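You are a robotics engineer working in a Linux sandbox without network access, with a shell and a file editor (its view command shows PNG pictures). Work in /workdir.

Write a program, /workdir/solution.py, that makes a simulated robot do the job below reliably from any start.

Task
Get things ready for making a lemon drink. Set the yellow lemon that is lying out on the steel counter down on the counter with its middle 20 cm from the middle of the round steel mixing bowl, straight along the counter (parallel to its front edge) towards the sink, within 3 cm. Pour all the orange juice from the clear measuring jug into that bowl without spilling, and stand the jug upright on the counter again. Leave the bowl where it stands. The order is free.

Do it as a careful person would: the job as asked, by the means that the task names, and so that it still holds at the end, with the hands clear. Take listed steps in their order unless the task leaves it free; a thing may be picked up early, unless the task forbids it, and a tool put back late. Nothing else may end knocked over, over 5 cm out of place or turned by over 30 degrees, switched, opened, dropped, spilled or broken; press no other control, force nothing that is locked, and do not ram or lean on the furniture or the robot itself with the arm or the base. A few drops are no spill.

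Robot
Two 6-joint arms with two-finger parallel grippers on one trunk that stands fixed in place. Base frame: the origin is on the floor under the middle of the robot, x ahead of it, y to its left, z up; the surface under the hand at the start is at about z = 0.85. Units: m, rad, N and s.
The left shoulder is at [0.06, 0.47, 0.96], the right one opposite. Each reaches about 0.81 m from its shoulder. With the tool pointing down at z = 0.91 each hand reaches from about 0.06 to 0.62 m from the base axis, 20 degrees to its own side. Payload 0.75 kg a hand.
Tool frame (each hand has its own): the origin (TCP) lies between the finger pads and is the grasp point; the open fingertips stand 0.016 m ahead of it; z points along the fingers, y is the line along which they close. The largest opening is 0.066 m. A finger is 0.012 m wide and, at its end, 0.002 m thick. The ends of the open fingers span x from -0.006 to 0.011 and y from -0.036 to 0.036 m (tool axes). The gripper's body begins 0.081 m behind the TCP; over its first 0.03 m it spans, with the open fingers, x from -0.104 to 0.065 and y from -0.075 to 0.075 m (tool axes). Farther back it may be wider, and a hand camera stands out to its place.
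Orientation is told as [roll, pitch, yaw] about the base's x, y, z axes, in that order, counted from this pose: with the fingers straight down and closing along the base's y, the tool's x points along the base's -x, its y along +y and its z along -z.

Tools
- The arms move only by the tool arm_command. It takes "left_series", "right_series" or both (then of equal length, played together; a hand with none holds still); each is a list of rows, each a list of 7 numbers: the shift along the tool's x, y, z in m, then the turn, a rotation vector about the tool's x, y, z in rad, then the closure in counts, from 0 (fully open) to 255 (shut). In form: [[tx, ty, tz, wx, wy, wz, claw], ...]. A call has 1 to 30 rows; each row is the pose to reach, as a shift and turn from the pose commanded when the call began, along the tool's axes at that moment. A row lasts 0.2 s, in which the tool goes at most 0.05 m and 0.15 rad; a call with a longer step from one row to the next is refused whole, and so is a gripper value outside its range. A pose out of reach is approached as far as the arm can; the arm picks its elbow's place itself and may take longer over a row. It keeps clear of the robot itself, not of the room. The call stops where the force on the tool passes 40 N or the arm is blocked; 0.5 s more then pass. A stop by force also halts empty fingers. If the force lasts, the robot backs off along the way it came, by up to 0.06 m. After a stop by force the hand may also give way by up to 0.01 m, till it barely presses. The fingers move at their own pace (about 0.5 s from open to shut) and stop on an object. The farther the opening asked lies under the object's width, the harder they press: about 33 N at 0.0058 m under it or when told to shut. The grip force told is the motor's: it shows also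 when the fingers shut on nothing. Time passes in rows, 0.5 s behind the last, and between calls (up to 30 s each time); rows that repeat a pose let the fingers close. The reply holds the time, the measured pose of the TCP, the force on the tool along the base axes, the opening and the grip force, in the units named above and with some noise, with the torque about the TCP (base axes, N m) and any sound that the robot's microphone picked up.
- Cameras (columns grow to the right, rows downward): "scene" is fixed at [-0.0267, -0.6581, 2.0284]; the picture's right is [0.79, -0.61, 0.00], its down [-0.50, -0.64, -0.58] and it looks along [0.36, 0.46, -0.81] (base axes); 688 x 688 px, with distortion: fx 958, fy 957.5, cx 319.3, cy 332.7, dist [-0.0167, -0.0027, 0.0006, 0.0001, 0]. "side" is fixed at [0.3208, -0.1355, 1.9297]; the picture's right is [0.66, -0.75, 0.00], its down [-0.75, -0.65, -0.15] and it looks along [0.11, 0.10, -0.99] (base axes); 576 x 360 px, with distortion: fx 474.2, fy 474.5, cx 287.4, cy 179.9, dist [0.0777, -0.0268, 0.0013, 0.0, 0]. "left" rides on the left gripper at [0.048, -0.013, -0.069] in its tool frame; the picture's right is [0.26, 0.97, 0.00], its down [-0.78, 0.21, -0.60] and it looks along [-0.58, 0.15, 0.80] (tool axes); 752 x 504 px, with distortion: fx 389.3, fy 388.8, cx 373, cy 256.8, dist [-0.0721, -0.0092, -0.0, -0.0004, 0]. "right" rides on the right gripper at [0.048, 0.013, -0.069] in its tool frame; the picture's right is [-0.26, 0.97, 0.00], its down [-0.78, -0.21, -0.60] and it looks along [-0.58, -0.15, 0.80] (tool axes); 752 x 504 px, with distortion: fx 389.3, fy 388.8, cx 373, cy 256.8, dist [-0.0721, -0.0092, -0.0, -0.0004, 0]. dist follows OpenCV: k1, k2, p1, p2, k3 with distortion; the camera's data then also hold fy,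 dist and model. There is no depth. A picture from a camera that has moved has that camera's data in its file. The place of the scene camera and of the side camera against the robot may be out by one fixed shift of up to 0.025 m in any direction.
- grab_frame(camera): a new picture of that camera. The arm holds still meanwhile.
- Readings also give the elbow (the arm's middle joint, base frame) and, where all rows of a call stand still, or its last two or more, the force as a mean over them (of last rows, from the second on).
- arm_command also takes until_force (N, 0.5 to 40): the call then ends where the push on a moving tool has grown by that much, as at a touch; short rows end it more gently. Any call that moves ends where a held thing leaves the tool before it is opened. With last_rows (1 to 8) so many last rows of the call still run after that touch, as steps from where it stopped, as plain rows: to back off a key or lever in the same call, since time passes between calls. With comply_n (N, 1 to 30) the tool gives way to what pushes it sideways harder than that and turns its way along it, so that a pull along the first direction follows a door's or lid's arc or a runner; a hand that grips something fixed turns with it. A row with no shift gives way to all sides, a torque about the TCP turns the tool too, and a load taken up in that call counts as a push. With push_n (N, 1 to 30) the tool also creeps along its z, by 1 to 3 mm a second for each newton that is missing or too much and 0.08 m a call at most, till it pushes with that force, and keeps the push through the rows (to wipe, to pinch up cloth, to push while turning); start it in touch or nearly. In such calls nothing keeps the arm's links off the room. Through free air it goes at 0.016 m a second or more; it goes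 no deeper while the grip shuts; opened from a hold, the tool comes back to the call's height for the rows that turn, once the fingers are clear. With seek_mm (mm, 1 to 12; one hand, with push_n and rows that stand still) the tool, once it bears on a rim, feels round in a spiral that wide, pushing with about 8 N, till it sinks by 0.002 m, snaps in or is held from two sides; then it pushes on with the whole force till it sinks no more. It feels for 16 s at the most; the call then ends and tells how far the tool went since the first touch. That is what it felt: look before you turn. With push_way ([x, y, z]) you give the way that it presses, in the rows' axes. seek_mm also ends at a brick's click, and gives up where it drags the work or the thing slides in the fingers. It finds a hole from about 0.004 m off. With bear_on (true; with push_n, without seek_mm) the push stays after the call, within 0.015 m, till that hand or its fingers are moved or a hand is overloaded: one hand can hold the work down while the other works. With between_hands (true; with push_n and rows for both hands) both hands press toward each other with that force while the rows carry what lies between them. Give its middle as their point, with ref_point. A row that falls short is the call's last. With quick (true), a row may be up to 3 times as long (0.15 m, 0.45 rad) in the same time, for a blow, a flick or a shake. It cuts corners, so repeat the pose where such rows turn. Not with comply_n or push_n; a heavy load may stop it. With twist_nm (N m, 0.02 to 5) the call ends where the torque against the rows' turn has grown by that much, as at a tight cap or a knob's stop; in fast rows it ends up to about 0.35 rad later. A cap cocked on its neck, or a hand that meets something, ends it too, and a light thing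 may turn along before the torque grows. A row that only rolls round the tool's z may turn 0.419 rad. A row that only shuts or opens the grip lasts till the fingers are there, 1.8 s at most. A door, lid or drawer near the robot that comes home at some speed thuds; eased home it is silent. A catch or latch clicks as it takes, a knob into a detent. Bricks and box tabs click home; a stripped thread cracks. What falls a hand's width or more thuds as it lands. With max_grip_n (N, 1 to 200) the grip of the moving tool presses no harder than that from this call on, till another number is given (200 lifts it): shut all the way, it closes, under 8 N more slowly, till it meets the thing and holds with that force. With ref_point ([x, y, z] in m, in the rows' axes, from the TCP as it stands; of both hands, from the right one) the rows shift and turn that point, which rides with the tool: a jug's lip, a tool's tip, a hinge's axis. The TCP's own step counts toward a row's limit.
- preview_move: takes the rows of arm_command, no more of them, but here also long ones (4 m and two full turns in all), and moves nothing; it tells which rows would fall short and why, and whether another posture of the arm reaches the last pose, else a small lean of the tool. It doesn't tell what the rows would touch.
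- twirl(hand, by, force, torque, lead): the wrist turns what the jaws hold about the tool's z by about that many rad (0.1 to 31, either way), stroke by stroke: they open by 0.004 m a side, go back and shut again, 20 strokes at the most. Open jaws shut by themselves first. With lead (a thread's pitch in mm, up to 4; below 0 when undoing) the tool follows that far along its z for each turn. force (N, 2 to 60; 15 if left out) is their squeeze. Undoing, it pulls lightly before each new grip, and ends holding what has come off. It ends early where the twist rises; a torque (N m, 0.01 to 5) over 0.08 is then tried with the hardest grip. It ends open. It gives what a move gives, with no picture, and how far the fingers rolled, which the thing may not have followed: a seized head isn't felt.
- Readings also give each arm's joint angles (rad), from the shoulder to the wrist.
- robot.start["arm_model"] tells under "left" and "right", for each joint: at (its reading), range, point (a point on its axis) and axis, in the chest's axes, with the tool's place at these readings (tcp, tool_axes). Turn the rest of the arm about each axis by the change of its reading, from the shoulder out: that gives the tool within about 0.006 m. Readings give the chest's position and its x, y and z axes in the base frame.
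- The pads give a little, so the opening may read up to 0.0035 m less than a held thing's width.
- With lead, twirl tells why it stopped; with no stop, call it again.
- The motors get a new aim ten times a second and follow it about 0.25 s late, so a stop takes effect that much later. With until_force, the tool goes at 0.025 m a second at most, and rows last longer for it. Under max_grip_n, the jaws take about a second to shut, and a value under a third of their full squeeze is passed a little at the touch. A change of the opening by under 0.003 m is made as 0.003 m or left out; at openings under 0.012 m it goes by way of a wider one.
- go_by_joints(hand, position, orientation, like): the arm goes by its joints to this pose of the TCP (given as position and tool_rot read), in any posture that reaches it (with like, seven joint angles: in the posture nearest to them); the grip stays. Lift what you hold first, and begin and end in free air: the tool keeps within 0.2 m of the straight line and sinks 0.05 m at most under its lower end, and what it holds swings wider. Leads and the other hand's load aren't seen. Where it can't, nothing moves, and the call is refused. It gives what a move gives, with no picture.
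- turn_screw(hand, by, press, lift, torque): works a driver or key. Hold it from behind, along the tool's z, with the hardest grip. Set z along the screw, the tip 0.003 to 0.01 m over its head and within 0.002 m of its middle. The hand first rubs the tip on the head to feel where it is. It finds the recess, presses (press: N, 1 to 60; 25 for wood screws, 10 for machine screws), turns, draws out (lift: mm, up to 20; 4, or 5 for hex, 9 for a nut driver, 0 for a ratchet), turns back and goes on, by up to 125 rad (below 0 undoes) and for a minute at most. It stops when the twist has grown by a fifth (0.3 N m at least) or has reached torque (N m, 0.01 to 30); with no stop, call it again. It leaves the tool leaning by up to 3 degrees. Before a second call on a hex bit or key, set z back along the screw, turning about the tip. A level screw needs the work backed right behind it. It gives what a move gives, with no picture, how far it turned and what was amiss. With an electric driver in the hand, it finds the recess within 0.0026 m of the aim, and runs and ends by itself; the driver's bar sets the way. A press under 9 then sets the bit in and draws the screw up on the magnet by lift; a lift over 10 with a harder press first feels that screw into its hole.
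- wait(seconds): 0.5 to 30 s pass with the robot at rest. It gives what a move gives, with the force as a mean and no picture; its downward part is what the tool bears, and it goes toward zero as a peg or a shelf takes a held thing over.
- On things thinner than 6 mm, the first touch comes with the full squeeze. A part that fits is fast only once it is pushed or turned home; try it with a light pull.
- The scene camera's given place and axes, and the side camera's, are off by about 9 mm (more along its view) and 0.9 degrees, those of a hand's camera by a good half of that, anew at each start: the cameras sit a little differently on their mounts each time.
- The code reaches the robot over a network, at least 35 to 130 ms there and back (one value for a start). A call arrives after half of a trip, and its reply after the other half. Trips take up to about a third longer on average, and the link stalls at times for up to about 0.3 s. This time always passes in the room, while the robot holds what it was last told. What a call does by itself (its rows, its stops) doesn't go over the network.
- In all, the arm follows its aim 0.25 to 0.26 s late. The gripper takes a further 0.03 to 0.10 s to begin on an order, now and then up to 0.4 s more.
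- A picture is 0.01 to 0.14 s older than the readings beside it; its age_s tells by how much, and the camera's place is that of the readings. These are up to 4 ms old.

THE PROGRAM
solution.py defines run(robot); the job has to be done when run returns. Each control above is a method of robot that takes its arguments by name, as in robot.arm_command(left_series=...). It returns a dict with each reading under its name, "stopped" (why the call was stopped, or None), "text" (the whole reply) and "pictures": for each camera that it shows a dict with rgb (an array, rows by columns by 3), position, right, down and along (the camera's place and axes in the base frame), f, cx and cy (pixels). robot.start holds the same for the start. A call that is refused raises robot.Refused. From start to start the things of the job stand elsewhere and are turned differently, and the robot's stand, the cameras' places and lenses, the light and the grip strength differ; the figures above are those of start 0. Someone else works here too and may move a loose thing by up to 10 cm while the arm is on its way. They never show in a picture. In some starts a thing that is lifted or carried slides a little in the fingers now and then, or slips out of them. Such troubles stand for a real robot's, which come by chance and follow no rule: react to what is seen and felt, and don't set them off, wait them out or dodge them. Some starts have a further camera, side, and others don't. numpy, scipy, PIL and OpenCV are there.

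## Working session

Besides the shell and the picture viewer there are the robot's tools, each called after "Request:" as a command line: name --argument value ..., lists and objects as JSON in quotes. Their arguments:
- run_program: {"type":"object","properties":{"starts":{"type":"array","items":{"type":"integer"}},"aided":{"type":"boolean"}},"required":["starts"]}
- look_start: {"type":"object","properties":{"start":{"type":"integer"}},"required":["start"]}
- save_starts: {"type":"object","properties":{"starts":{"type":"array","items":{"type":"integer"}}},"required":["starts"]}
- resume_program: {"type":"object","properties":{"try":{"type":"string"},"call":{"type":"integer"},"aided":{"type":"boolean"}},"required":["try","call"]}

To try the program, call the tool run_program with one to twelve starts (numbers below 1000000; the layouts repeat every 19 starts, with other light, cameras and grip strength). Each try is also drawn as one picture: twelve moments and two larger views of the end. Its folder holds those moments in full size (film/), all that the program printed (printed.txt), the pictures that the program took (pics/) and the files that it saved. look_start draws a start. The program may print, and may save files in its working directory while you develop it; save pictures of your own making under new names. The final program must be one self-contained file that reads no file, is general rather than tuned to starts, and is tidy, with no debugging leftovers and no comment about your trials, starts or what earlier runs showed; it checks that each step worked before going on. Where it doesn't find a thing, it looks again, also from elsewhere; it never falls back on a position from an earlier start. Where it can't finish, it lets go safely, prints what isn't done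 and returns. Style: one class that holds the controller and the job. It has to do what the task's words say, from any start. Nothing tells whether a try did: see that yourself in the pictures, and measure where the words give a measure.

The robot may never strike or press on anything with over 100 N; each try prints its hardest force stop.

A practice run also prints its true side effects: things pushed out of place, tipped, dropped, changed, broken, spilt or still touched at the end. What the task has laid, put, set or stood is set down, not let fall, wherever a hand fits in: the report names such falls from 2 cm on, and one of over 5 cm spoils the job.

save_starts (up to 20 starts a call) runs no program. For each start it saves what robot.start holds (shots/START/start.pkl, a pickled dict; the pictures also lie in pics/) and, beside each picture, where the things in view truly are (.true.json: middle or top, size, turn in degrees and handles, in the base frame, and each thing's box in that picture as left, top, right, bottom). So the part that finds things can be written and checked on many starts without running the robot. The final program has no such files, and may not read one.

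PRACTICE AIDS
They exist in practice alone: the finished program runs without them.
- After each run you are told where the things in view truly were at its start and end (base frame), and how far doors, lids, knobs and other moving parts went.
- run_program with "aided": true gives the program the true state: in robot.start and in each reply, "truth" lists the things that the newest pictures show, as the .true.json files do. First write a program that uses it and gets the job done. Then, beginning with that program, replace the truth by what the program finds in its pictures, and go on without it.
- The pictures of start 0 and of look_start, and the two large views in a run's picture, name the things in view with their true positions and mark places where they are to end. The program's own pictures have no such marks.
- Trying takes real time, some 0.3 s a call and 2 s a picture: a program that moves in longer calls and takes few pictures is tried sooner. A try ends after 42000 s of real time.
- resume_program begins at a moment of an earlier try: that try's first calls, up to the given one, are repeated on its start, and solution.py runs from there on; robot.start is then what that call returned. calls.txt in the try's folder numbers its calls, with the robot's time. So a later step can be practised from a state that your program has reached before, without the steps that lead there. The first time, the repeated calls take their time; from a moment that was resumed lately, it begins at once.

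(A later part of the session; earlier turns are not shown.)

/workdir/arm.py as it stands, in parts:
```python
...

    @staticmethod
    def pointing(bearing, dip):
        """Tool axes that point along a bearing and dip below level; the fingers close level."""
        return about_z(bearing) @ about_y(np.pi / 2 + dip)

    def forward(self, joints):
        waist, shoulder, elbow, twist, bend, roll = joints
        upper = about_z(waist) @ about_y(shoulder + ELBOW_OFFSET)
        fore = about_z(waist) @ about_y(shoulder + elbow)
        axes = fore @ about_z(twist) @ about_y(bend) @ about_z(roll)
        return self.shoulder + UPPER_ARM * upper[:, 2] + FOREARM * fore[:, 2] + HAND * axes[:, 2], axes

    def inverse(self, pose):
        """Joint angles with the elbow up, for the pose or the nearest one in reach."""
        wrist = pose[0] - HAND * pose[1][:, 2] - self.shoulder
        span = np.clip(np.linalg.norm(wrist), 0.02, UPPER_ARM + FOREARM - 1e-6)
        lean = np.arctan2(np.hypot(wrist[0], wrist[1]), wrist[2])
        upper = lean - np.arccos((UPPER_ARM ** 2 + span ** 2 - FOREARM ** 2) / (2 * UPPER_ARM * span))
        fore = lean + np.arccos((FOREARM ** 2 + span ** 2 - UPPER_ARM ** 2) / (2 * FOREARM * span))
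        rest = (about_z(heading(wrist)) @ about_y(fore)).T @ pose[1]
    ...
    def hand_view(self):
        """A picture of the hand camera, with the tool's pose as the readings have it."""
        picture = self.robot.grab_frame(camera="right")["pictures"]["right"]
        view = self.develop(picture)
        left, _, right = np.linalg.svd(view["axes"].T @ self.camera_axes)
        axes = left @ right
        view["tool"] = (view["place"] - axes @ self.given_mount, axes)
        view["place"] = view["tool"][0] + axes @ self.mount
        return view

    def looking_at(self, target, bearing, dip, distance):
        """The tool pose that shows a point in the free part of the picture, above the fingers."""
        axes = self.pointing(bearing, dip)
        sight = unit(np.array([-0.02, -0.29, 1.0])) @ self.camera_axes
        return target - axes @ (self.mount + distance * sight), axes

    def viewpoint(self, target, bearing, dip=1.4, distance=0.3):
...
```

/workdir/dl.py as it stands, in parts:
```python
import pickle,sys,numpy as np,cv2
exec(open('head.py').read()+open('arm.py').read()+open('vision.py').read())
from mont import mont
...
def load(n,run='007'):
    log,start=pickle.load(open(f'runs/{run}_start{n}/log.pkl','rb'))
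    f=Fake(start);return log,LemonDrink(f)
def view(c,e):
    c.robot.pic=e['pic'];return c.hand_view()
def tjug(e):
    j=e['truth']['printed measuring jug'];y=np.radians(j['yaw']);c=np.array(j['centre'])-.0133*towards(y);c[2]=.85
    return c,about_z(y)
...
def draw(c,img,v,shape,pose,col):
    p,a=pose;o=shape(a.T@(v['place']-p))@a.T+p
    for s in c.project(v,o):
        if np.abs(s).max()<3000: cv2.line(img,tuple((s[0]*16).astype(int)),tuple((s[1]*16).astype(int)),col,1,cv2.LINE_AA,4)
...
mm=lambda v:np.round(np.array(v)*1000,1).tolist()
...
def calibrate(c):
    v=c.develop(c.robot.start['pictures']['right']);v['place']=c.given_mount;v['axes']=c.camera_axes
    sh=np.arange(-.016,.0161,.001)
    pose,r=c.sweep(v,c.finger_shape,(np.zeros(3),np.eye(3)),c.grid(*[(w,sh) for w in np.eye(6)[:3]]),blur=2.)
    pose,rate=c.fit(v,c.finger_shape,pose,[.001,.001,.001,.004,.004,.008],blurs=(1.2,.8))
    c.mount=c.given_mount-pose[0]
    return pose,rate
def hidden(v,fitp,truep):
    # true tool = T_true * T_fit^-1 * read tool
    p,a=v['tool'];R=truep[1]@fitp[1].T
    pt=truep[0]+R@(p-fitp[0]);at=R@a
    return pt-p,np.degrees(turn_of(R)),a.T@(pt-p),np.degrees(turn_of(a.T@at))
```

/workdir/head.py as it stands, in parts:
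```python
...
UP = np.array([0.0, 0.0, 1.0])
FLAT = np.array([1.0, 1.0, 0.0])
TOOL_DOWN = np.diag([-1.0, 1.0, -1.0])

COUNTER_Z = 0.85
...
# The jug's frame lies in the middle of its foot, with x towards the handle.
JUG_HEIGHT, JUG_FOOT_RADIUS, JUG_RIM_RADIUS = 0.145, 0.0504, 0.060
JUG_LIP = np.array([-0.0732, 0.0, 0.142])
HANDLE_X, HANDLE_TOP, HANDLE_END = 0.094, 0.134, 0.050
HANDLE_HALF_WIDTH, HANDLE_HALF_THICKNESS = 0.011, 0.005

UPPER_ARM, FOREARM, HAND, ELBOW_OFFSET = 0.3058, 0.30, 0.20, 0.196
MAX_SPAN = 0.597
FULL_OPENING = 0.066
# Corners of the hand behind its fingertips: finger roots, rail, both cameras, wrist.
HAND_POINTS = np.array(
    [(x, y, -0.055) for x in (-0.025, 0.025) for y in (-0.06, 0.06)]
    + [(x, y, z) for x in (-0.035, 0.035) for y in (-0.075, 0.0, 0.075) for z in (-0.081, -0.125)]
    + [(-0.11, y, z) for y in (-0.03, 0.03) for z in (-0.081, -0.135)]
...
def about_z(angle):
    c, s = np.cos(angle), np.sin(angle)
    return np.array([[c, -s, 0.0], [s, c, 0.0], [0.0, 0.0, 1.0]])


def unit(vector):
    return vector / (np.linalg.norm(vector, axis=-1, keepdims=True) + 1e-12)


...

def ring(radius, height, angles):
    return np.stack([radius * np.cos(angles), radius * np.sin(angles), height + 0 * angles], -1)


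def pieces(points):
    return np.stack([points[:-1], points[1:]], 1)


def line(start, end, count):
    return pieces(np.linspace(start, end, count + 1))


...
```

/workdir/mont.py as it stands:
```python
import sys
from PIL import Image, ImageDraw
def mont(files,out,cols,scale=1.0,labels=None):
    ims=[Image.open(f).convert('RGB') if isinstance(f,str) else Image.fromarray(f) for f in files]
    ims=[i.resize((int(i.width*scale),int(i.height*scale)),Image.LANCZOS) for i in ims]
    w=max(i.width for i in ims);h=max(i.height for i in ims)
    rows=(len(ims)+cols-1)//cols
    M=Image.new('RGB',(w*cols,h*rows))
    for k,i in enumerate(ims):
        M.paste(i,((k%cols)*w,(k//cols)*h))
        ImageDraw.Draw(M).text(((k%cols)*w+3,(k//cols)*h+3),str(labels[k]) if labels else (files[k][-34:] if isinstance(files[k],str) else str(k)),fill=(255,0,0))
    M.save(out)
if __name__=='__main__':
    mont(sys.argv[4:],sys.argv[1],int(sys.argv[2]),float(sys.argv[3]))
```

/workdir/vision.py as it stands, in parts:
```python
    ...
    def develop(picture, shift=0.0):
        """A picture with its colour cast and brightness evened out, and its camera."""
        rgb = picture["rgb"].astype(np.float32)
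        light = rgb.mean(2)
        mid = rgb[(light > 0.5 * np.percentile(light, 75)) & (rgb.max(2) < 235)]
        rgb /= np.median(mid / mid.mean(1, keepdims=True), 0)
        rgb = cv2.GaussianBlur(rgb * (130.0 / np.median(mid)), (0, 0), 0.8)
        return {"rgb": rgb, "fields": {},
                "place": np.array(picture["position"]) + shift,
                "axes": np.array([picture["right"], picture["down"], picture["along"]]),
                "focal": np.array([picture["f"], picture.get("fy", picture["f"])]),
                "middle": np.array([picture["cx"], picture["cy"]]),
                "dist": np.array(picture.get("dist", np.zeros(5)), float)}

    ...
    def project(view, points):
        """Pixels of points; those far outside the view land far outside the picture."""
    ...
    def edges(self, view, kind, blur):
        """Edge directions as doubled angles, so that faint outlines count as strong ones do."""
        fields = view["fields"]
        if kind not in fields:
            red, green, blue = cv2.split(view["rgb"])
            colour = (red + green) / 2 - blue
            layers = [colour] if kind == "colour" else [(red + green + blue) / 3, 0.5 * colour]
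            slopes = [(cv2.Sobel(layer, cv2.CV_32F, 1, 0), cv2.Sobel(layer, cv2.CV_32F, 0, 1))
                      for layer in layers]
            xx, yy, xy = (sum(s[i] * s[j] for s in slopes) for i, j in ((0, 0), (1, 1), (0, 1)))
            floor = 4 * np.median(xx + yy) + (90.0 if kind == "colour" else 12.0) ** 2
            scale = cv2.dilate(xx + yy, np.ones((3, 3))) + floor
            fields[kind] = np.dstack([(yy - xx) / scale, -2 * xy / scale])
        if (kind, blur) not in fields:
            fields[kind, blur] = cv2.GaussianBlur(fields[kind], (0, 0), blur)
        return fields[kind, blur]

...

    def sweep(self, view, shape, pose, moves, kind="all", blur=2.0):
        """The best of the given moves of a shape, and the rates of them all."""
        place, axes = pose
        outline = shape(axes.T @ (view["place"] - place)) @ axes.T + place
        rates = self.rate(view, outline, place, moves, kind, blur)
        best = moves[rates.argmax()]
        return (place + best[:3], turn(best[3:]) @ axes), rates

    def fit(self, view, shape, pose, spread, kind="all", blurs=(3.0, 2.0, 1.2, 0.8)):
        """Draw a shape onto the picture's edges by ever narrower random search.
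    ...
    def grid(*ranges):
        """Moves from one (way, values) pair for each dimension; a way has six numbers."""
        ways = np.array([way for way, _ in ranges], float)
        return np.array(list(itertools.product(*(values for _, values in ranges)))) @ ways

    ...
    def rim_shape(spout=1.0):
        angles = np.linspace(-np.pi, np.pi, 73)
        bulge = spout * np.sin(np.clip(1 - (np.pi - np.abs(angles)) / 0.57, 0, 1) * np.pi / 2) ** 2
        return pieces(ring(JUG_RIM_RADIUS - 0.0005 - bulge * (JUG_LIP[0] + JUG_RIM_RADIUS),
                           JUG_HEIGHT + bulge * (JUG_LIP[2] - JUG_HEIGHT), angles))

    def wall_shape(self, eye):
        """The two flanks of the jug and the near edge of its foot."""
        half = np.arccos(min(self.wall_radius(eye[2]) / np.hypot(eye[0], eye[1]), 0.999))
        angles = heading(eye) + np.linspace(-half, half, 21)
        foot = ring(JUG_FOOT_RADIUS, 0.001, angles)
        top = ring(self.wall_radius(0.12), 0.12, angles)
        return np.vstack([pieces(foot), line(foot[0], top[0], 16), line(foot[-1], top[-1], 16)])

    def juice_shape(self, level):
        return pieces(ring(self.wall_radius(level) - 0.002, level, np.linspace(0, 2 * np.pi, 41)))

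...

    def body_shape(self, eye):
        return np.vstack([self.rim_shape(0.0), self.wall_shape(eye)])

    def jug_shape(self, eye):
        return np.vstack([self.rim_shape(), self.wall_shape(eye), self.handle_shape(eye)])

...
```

View /workdir/v/a.png

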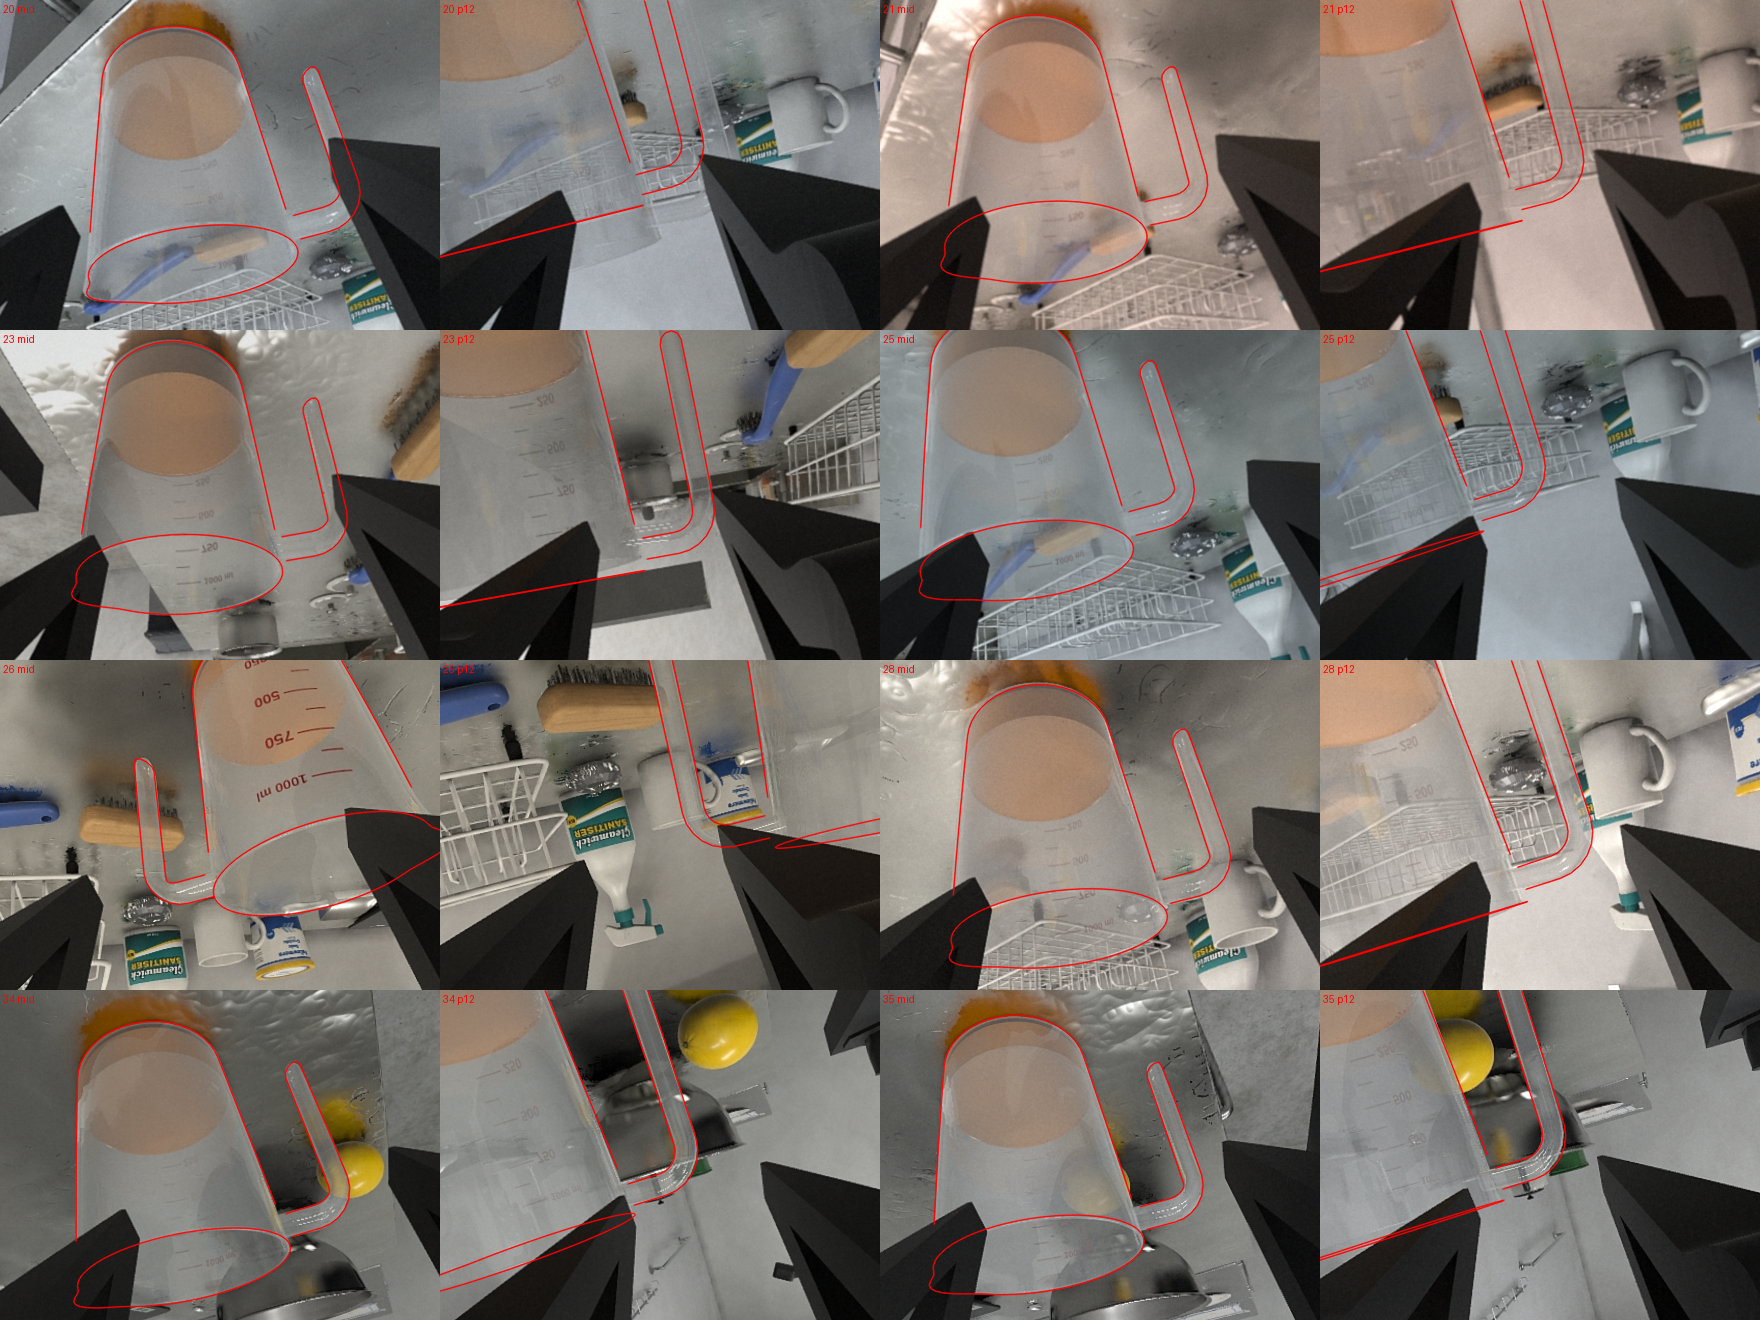

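```bash
cd /workdir && python3 - <<'EOF'
import re
h=open('head.py').read()
h=h.replace('''JUG_HEIGHT, JUG_FOOT_RADIUS, JUG_RIM_RADIUS = 0.145, 0.0504, 0.060
JUG_LIP = np.array([-0.0732, 0.0, 0.142])
HANDLE_X, HANDLE_TOP, HANDLE_END = 0.094, 0.134, 0.050
HANDLE_HALF_WIDTH, HANDLE_HALF_THICKNESS = 0.011, 0.005
''','''JUG_HEIGHT, JUG_FOOT_RADIUS, JUG_RIM_RADIUS = 0.145, 0.050, 0.060
JUG_LIP = np.array([-0.071, 0.0, 0.1448])
HANDLE_X, HANDLE_TOP, HANDLE_END, HANDLE_BEND = 0.0943, 0.134, 0.034, 0.016
HANDLE_HALF_WIDTH, HANDLE_HALF_THICKNESS = 0.0114, 0.0052
HANDLE_GRIP = np.array([HANDLE_X, 0.0, 0.095])
''')
h=h.replace('''FULL_OPENING = 0.066
''','''FULL_OPENING = 0.066
# The outline of one open fingertip in the tool's frame.
FINGER = np.array([[0.0111, 0.0416, 0.0004], [0.0074, 0.034, 0.0184],
                   [-0.002, 0.033, 0.0161], [-0.0089, 0.0348, -0.0029]])
''')
h=h.replace('''FLAT = np.array([1.0, 1.0, 0.0])
''','''FLAT = np.array([1.0, 1.0, 0.0])
SHIFT_X, SHIFT_Y, SHIFT_Z, TURN_X, TURN_Y, TURN_Z = np.eye(6)
''')
h=h.replace('''def ring(''','''def steps(reach, step):
    return np.linspace(-reach, reach, 2 * int(round(reach / step)) + 1)


def ring(''')
open('head.py','w').write(h)

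v=open('vision.py').read()
a=v.index('    @staticmethod\n    def finger_shape');b=v.index('    @staticmethod\n    def bowl_shape')
v=v[:a]+'''    @staticmethod
    def finger_shape(_eye):
        finger = np.vstack([line(a, b, count) for a, b, count in zip(FINGER, FINGER[1:], (12, 8, 12))])
        return np.vstack([finger, finger * [1, -1, 1]])

'''+v[b:]
v=v.replace("/ 0.57, 0, 1)","/ 0.51, 0, 1)").replace("foot = ring(JUG_FOOT_RADIUS, 0.001, angles)","foot = ring(JUG_FOOT_RADIUS, 0.0, angles)")
a=v.index('    @staticmethod\n    def handle_shape');b=v.index('    def body_shape')
v=v[:a]+'''    @staticmethod
    def handle_shape(eye):
        x, z = HANDLE_X - HANDLE_BEND, HANDLE_TOP - HANDLE_BEND
        bend = np.linspace(0, np.pi / 2, 7)[1:-1]
        spine = np.vstack([
            np.linspace([JUG_RIM_RADIUS + 0.002, 0, HANDLE_TOP], [x, 0, HANDLE_TOP], 5),
            np.stack([x + HANDLE_BEND * np.sin(bend), 0 * bend, z + HANDLE_BEND * np.cos(bend)], 1),
            np.linspace([HANDLE_X, 0, z], [HANDLE_X - 0.001, 0, HANDLE_END], 20)])
        way = unit(np.gradient(spine, axis=0))
        out = unit(np.cross(way, eye - spine))
        wide = np.array([0.0, HANDLE_HALF_WIDTH, 0.0])
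        thick = np.cross(way, [0.0, HANDLE_HALF_THICKNESS, 0.0])
        a, b = (out @ wide)[:, None], (out * thick).sum(1, keepdims=True)
        flank = (a * wide + b * thick) / np.hypot(a, b)
        tip = np.linspace(0, np.pi, 6)[:, None]
        tip = spine[-1] + np.cos(tip) * flank[-1] + np.sin(tip) * 0.006 * way[-1]
        return np.vstack([pieces(spine + flank), pieces(spine - flank), pieces(tip)])

'''+v[b:]
v=v.replace('''            fields[kind] = np.dstack([(yy - xx) / scale, -2 * xy / scale])
''','''            fields[kind] = np.dstack([yy - xx, -2 * xy]) * (view["free"] / scale)[..., None]
''')
v=v.replace('''        return {"rgb": rgb, "fields": {},
''','''        return {"rgb": rgb, "fields": {}, "free": np.ones(light.shape, np.uint8),
''')
v+='''
    def jug_in(self, view, near, reach):
        """The jug's pose and its rate in a picture from above: by the rim, then the wall, then the handle."""
        moves = self.grid((SHIFT_X, steps(reach, 0.004)), (SHIFT_Y, steps(reach, 0.004)), (SHIFT_Z, steps(0.016, 0.008)))
        _, rates = self.sweep(view, lambda eye: self.rim_shape(0.0), (near, np.eye(3)), moves, blur=3.0)
        leans = self.grid((TURN_X + JUG_HEIGHT * SHIFT_Y, steps(0.12, 0.015)),
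                          (TURN_Y - JUG_HEIGHT * SHIFT_X, steps(0.12, 0.015)))
        found = []
        for _ in range(3):
            shift = moves[rates.argmax(), :3]
            rates[np.linalg.norm(moves[:, :3] - shift, axis=1) < 0.02] = 0
            pose, _ = self.sweep(view, self.body_shape, (near + shift, np.eye(3)), leans, blur=3.0)
            found.append(self.fit(view, self.body_shape, pose, [0.004, 0.004, 0.005, 0.04, 0.04, 0]))
        place, axes = max(found, key=lambda item: item[1])[0]
        yaws = np.arange(0, 2 * np.pi, 0.04)
        rates = np.array([self.match(view, self.jug_shape, (place, axes @ about_z(yaw)), blur=2.0) for yaw in yaws])
        best = yaws[rates.argmax()]
        margin = rates.max() - rates[np.cos(yaws - best) < 0.9].max()
        pose, rate = self.fit(view, self.jug_shape, (place, axes @ about_z(best)), [0.002] * 3 + [0.02, 0.02, 0.04], blurs=(2.0, 1.2, 0.8))
        return pose, rate, margin

    def level_in(self, view, pose):
        levels = np.arange(0.008, 0.12, 0.0005)
        rates = [self.match(view, lambda eye: self.juice_shape(level), pose, "colour", 1.2) for level in levels]
        return levels[np.argmax(rates)], max(rates)
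'''
v=v.replace('''    def sweep(self''','''    def match(self, view, shape, pose, kind="all", blur=0.8):
        return float(self.sweep(view, shape, pose, np.zeros((1, 6)), kind, blur)[1][0])

    def sweep(self''')
open('vision.py','w').write(v)

a=open('arm.py').read()
a=a.replace('''        view["place"] = view["tool"][0] + axes @ self.mount
        return view
''','''        view["place"] = view["tool"][0] + axes @ self.mount
        closed = np.array([0.0, (FULL_OPENING - self.state["right_gripper_width"]) / 2, 0.0])
        for side in (1, -1):
            corners = self.project(view, ((FINGER - closed) * [1, side, 1]) @ axes.T + view["tool"][0])
            corners[[0, 3]] += 2000 * unit(corners[[0, 3]] - corners[[1, 2]])
            cv2.fillPoly(view["free"], [corners.astype(np.int32)], 0)
        view["free"] = cv2.erode(view["free"], np.ones((13, 13)))
        return view
''')
open('arm.py','w').write(a)
d=open('dl.py').read()
d=d.replace("c.robot.pic=e['pic'];","c.robot.pic=e['pic'];c.state=e['read'];")
open('dl.py','w').write(d)
EOF
cat > t1.py <<'EOF'
exec(open('/workdir/dl.py').read())
import time
rng=np.random.default_rng(1)
for n in S:
    log,c=load(n);calibrate(c)
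    for k,e in enumerate(log):
        if e['tag'] not in('over','mid'):continue
        t=time.time();v=view(c,e);T=tjug(e)
        pose,rate,margin=c.jug_in(v,T[0]+FLAT*rng.uniform(-.1,.1,3),.15)
        h=hidden(v,pose,T);lv=c.level_in(v,pose)
        R=Rotation.align_vectors([UP],[pose[1][:,2]])[0].as_matrix();tcp=v['tool'][0];p=tcp+R@(pose[0]-tcp)
        print(n,e['tag'],round(rate,2),round(margin,3),'lev err',mm(p-T[0]),'rot',h[1].round(1),'level',np.round(lv,3),round(time.time()-t,1))
EOF
python3 t1.py
```

```text
20 over 0.46 0.074 lev err [11.2, 3.0, 2.0] rot [ 3.   2.5 -3.1] level [0.028 0.248] 2.3
20 over 0.39 0.027 lev err [5.0, -1.9, -0.8] rot [ 4.2  1.4 -3.1] level [0.028 0.28 ] 2.3
20 mid 0.12 0.008 lev err [219.6, -109.2, 52.9] rot [-7.5 -8.4 -7.8] level [0.099 0.042] 2.3
21 over 0.51 0.098 lev err [6.7, -8.0, 0.5] rot [1.6 0.4 1.8] level [0.025 0.256] 2.3
21 over 0.51 0.04 lev err [5.9, -4.7, -0.6] rot [ 2.4 -0.6  2.3] level [0.024 0.286] 2.1
21 mid 0.17 0.006 lev err [140.6, -123.0, 72.7] rot [-13.5  -3.4 -48.4] level [0.095 0.015] 2.1
23 over 0.48 0.07 lev err [2.0, -4.9, -1.0] rot [3.7 0.7 1.7] level [0.03  0.267] 2.1
23 over 0.46 0.047 lev err [-0.3, -3.1, -1.5] rot [ 4.3 -0.1  1.8] level [0.03  0.281] 2.1
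23 mid 0.18 0.002 lev err [14.0, -28.6, -5.2] rot [  1.3  -0.6 -58.9] level [0.017 0.054] 2.2
25 over 0.48 0.07 lev err [0.5, 1.8, 0.7] rot [-1.6 -2.1 -2. ] level [0.031 0.251] 2.1
25 over 0.48 0.083 lev err [-1.6, 3.1, 1.7] rot [-2.  -1.3 -1.8] level [0.03  0.279] 2.1
25 mid 0.14 0.001 lev err [133.8, -118.8, -3.1] rot [   2.1   -5.4 -161. ] level [0.053 0.023] 2.2
26 over 0.42 0.06 lev err [4.6, 2.0, -1.6] rot [ 1.8 -1.5 -1.3] level [0.026 0.258] 2.1
26 over 0.5 0.086 lev err [-0.1, 5.6, -0.3] rot [ 0.7 -2.  -1.6] level [0.026 0.25 ] 2.3
26 mid 0.23 0.002 lev err [136.6, 110.9, 63.3] rot [12.5 -0.4 56. ] level [0.093 0.018] 2.2
28 over 0.45 0.072 lev err [3.3, 1.5, 2.0] rot [ 2.6  0.9 -2.5] level [0.03  0.183] 2.2
28 over 0.48 0.053 lev err [-0.3, 2.5, -0.4] rot [ 3.1  0.7 -1.9] level [0.03  0.204] 2.3
28 mid 0.2 0.006 lev err [212.6, -216.3, 66.7] rot [ -9.1   1.3 -85.8] level [0.014 0.004] 2.2
34 over 0.42 0.047 lev err [1.4, 8.5, 2.5] rot [-1.5 -0.8 -3.4] level [0.026 0.241] 2.3
34 over 0.39 0.034 lev err [-1.8, 8.2, 2.7] rot [-0.5  0.1 -7.2] level [0.026 0.264] 2.2
34 mid 0.43 0.068 lev err [-3.1, 1.7, 3.1] rot [-0.2  3.3 -3.2] level [0.026 0.081] 2.2
35 over 0.47 0.068 lev err [1.8, 5.2, 2.8] rot [-1.1  0.7 -0.3] level [0.026 0.254] 2.2
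35 over 0.4 0.049 lev err [1.5, 6.4, 2.3] rot [-0.3  1.  -3.5] level [0.027 0.255] 2.3
35 mid 0.43 0.074 lev err [-0.8, -0.2, 1.4] rot [ 0.   2.2 -0.7] level [0.027 0.063] 2.0
```

```bash
cd /workdir && cat > t2.py <<'EOF'
exec(open('/workdir/dl.py').read())
import time
rng=np.random.default_rng(int(sys.argv[1]))
def peaks(moves,rates,n,gap):
    rates=rates.copy()
    for _ in range(n):
        m=moves[rates.argmax()];yield m
        rates[np.linalg.norm(moves[:,:3]-m[:3],axis=1)<gap]=-1
def track(c,v,pose,reach,step,spin,shape):
    moves=c.grid(*[(w,steps(reach,step)) for w in (SHIFT_X,SHIFT_Y,SHIFT_Z)])
    _,rates=c.sweep(v,shape,pose,moves,blur=3.)
    rates=rates-.02*(moves**2).sum(1)/reach**2
    out=[c.fit(v,shape,(pose[0]+m[:3],pose[1]),[step]*3+[spin]*3) for m in peaks(moves,rates,4,2.5*step)]
    out.sort(key=lambda o:-o[1]);return out[0],[round(o[1],2) for o in out]
ims=[];lab=[]
for n in S:
    log,c=load(n);calibrate(c)
    e=log[0];v=view(c,e);T=tjug(e);pose,rate,margin=c.jug_in(v,T[0],.05);level=c.level_in(v,pose)[0]
    shape=lambda eye:np.vstack([c.jug_shape(eye),c.juice_shape(level)])
    def levelled(v,pose):
        R=Rotation.align_vectors([UP],[pose[1][:,2]])[0].as_matrix();tcp=v['tool'][0];return (tcp+R@(pose[0]-tcp),R@pose[1]),R
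    jug,R=levelled(v,pose);R=np.eye(3);jug=(jug[0]+rng.normal(0,.004,3),about_z(rng.normal(0,.03))@jug[1])
    G=T[0]+T[1]@HANDLE_GRIP
    for k,e in enumerate(log):
        if e['tag'] not in('mid','p12','p7','p4'):continue
        t=time.time();v=view(c,e);tcp=v['tool'][0];pred=(tcp+R.T@(jug[0]-tcp),R.T@jug[1])
        if e['tag']=='mid':
            (pose,rate),al=track(c,v,pred,.036,.004,.05,shape);jug,R=levelled(v,pose)
        else:
            (pose,rate),al=track(c,v,pred,.016,.002,.02,shape);g=tcp+R@(pose[0]+pose[1]@HANDLE_GRIP-tcp);jug=(g-jug[1]@HANDLE_GRIP,jug[1])
        g=jug[0]+jug[1]@HANDLE_GRIP
        print(n,e['tag'],al,'handle %.2f juice %.2f'%(c.match(v,c.handle_shape,pose),c.match(v,lambda e:c.juice_shape(level),pose,'colour',1.2)),'grip err (jug axes)',mm(T[1].T@(g-G)),'rot',hidden(v,pose,T)[1].round(1),round(time.time()-t,1))
        if e['tag']!='mid':
            img=e['pic']['rgb'].copy();draw(c,img,v,shape,pose,(255,0,0));ims.append(img[0:380,20:620]);lab.append(f"{n} {e['tag']}")
mont(ims[:12],'v/a.png',3,1.,lab[:12]);mont(ims[12:],'v/b.png',3,1.,lab[12:])
EOF
python3 t2.py 0
```

```text
20 mid [0.39, 0.39, 0.39, 0.21] handle 0.28 juice 0.09 grip err (jug axes) [18.7, 3.7, 9.9] rot [ 1.7  3.1 -7.2] 2.8
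20 p12 [0.17, 0.17, 0.14, 0.12] handle 0.19 juice 0.08 grip err (jug axes) [25.7, 9.5, 8.6] rot [ 2.4  2.6 -6.4] 2.7
20 p7 [0.18, 0.18, 0.17, 0.16] handle 0.15 juice 0.07 grip err (jug axes) [22.2, 7.1, 8.9] rot [ 2.4  2.3 -5.9] 2.6
20 p4 [0.14, 0.14, 0.13, 0.13] handle 0.15 juice 0.06 grip err (jug axes) [20.4, 7.9, 8.5] rot [ 2.7  2.6 -6.1] 2.8
21 mid [0.32, 0.32, 0.32, 0.32] handle 0.25 juice 0.06 grip err (jug axes) [-1.0, 1.3, 4.3] rot [ 0.2  3.2 -1.2] 2.7
21 p12 [0.16, 0.16, 0.16, 0.14] handle 0.18 juice 0.07 grip err (jug axes) [7.0, 2.7, 4.5] rot [-0.4  3.4 -0.4] 2.8
21 p7 [0.2, 0.2, 0.2, 0.2] handle 0.30 juice 0.07 grip err (jug axes) [6.9, 0.1, 5.5] rot [-0.8  2.8 -0.3] 2.9
21 p4 [0.13, 0.13, 0.12, 0.09] handle 0.26 juice 0.06 grip err (jug axes) [7.5, 3.4, 5.2] rot [ 0.1  3.2 -1. ] 3.1
23 mid [0.3, 0.3, 0.3, 0.19] handle 0.19 juice 0.08 grip err (jug axes) [6.3, 4.6, 2.8] rot [ 2.2  3.5 -0.4] 2.7
23 p12 [0.2, 0.2, 0.2, 0.19] handle 0.23 juice 0.06 grip err (jug axes) [10.6, 5.2, 3.2] rot [ 1.9  3.  -0.1] 2.6
23 p7 [0.19, 0.19, 0.18, 0.17] handle 0.29 juice 0.05 grip err (jug axes) [9.1, 4.0, 3.7] rot [1.6 2.6 0.3] 2.8
23 p4 [0.15, 0.15, 0.13, 0.12] handle 0.27 juice 0.04 grip err (jug axes) [8.5, 2.4, 4.2] rot [ 1.3  2.6 -0. ] 2.8
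25 mid [0.33, 0.33, 0.33, 0.33] handle 0.34 juice 0.07 grip err (jug axes) [-5.7, 1.0, -2.0] rot [-0.3 -2.7 -1.4] 2.9
25 p12 [0.17, 0.17, 0.13, 0.13] handle 0.16 juice 0.08 grip err (jug axes) [-11.1, -3.9, -4.4] rot [ 1.1 -2.4  1.1] 2.7
25 p7 [0.09, 0.09, 0.09, 0.07] handle 0.20 juice 0.07 grip err (jug axes) [-9.7, -3.4, -4.4] rot [ 0.5 -3.3 -0.3] 2.8
25 p4 [0.09, 0.08, 0.07, 0.06] handle 0.16 juice 0.05 grip err (jug axes) [-9.4, -4.3, -4.0] rot [ 0.3 -3.1  1.2] 2.8
26 mid [0.32, 0.32, 0.32, 0.25] handle 0.39 juice 0.09 grip err (jug axes) [-11.6, 4.2, -2.1] rot [ 0.4 -0.6 -1.9] 2.8
26 p12 [0.11, 0.11, 0.1, 0.1] handle 0.21 juice 0.00 grip err (jug axes) [-9.7, 4.1, 3.8] rot [-0.6  0.8 -1.3] 2.6
26 p7 [0.09, 0.09, 0.08, 0.08] handle 0.24 juice 0.00 grip err (jug axes) [-7.7, 2.2, 2.7] rot [ 0.2 -0.2 -2.3] 2.5
26 p4 [0.08, 0.08, 0.07, 0.07] handle 0.27 juice 0.00 grip err (jug axes) [-5.7, 6.3, 2.6] rot [ 0.6 -0.8 -1.9] 2.5
28 mid [0.33, 0.33, 0.33, 0.18] handle 0.40 juice 0.07 grip err (jug axes) [4.9, 4.0, 5.0] rot [ 2.7  0.9 -3.4] 2.9
28 p12 [0.19, 0.18, 0.17, 0.14] handle 0.27 juice 0.07 grip err (jug axes) [6.5, 7.7, 7.5] rot [ 3.1  1.  -3. ] 2.9
28 p7 [0.16, 0.16, 0.16, 0.13] handle 0.31 juice 0.07 grip err (jug axes) [6.4, 6.8, 6.3] rot [ 3.3  0.6 -3.3] 2.3
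28 p4 [0.14, 0.13, 0.12, 0.12] handle 0.26 juice 0.06 grip err (jug axes) [5.5, 8.9, 5.9] rot [ 3.7  1.7 -3.2] 2.5
34 mid [0.43, 0.43, 0.43, 0.43] handle 0.47 juice 0.08 grip err (jug axes) [3.2, 3.6, 3.2] rot [-0.1  3.2 -2.9] 2.8
34 p12 [0.25, 0.23, 0.18, 0.16] handle 0.32 juice 0.07 grip err (jug axes) [-2.7, 7.7, -0.9] rot [ 1.   3.9 -1.3] 2.8
34 p7 [0.17, 0.16, 0.16, 0.13] handle 0.33 juice 0.07 grip err (jug axes) [-2.7, 3.4, -3.4] rot [ 1.3  4.5 -2. ] 2.6
34 p4 [0.14, 0.14, 0.14, 0.11] handle 0.34 juice 0.06 grip err (jug axes) [-2.7, 3.5, -3.1] rot [ 1.6  4.6 -2.4] 2.6
35 mid [0.42, 0.42, 0.42, 0.42] handle 0.45 juice 0.06 grip err (jug axes) [0.8, 1.1, 2.1] rot [ 0.4  2.2 -1.1] 2.6
35 p12 [0.2, 0.18, 0.15, 0.14] handle 0.35 juice 0.07 grip err (jug axes) [2.2, 6.2, -4.3] rot [ 0.8  2.1 -0.8] 2.7
35 p7 [0.16, 0.16, 0.15, 0.12] handle 0.30 juice 0.07 grip err (jug axes) [1.9, 2.5, -3.9] rot [0.7 1.9 0.3] 2.8
35 p4 [0.15, 0.15, 0.14, 0.13] handle 0.36 juice 0.05 grip err (jug axes) [3.1, 3.4, -4.4] rot [ 0.9  2.4 -0.2] 2.8
```

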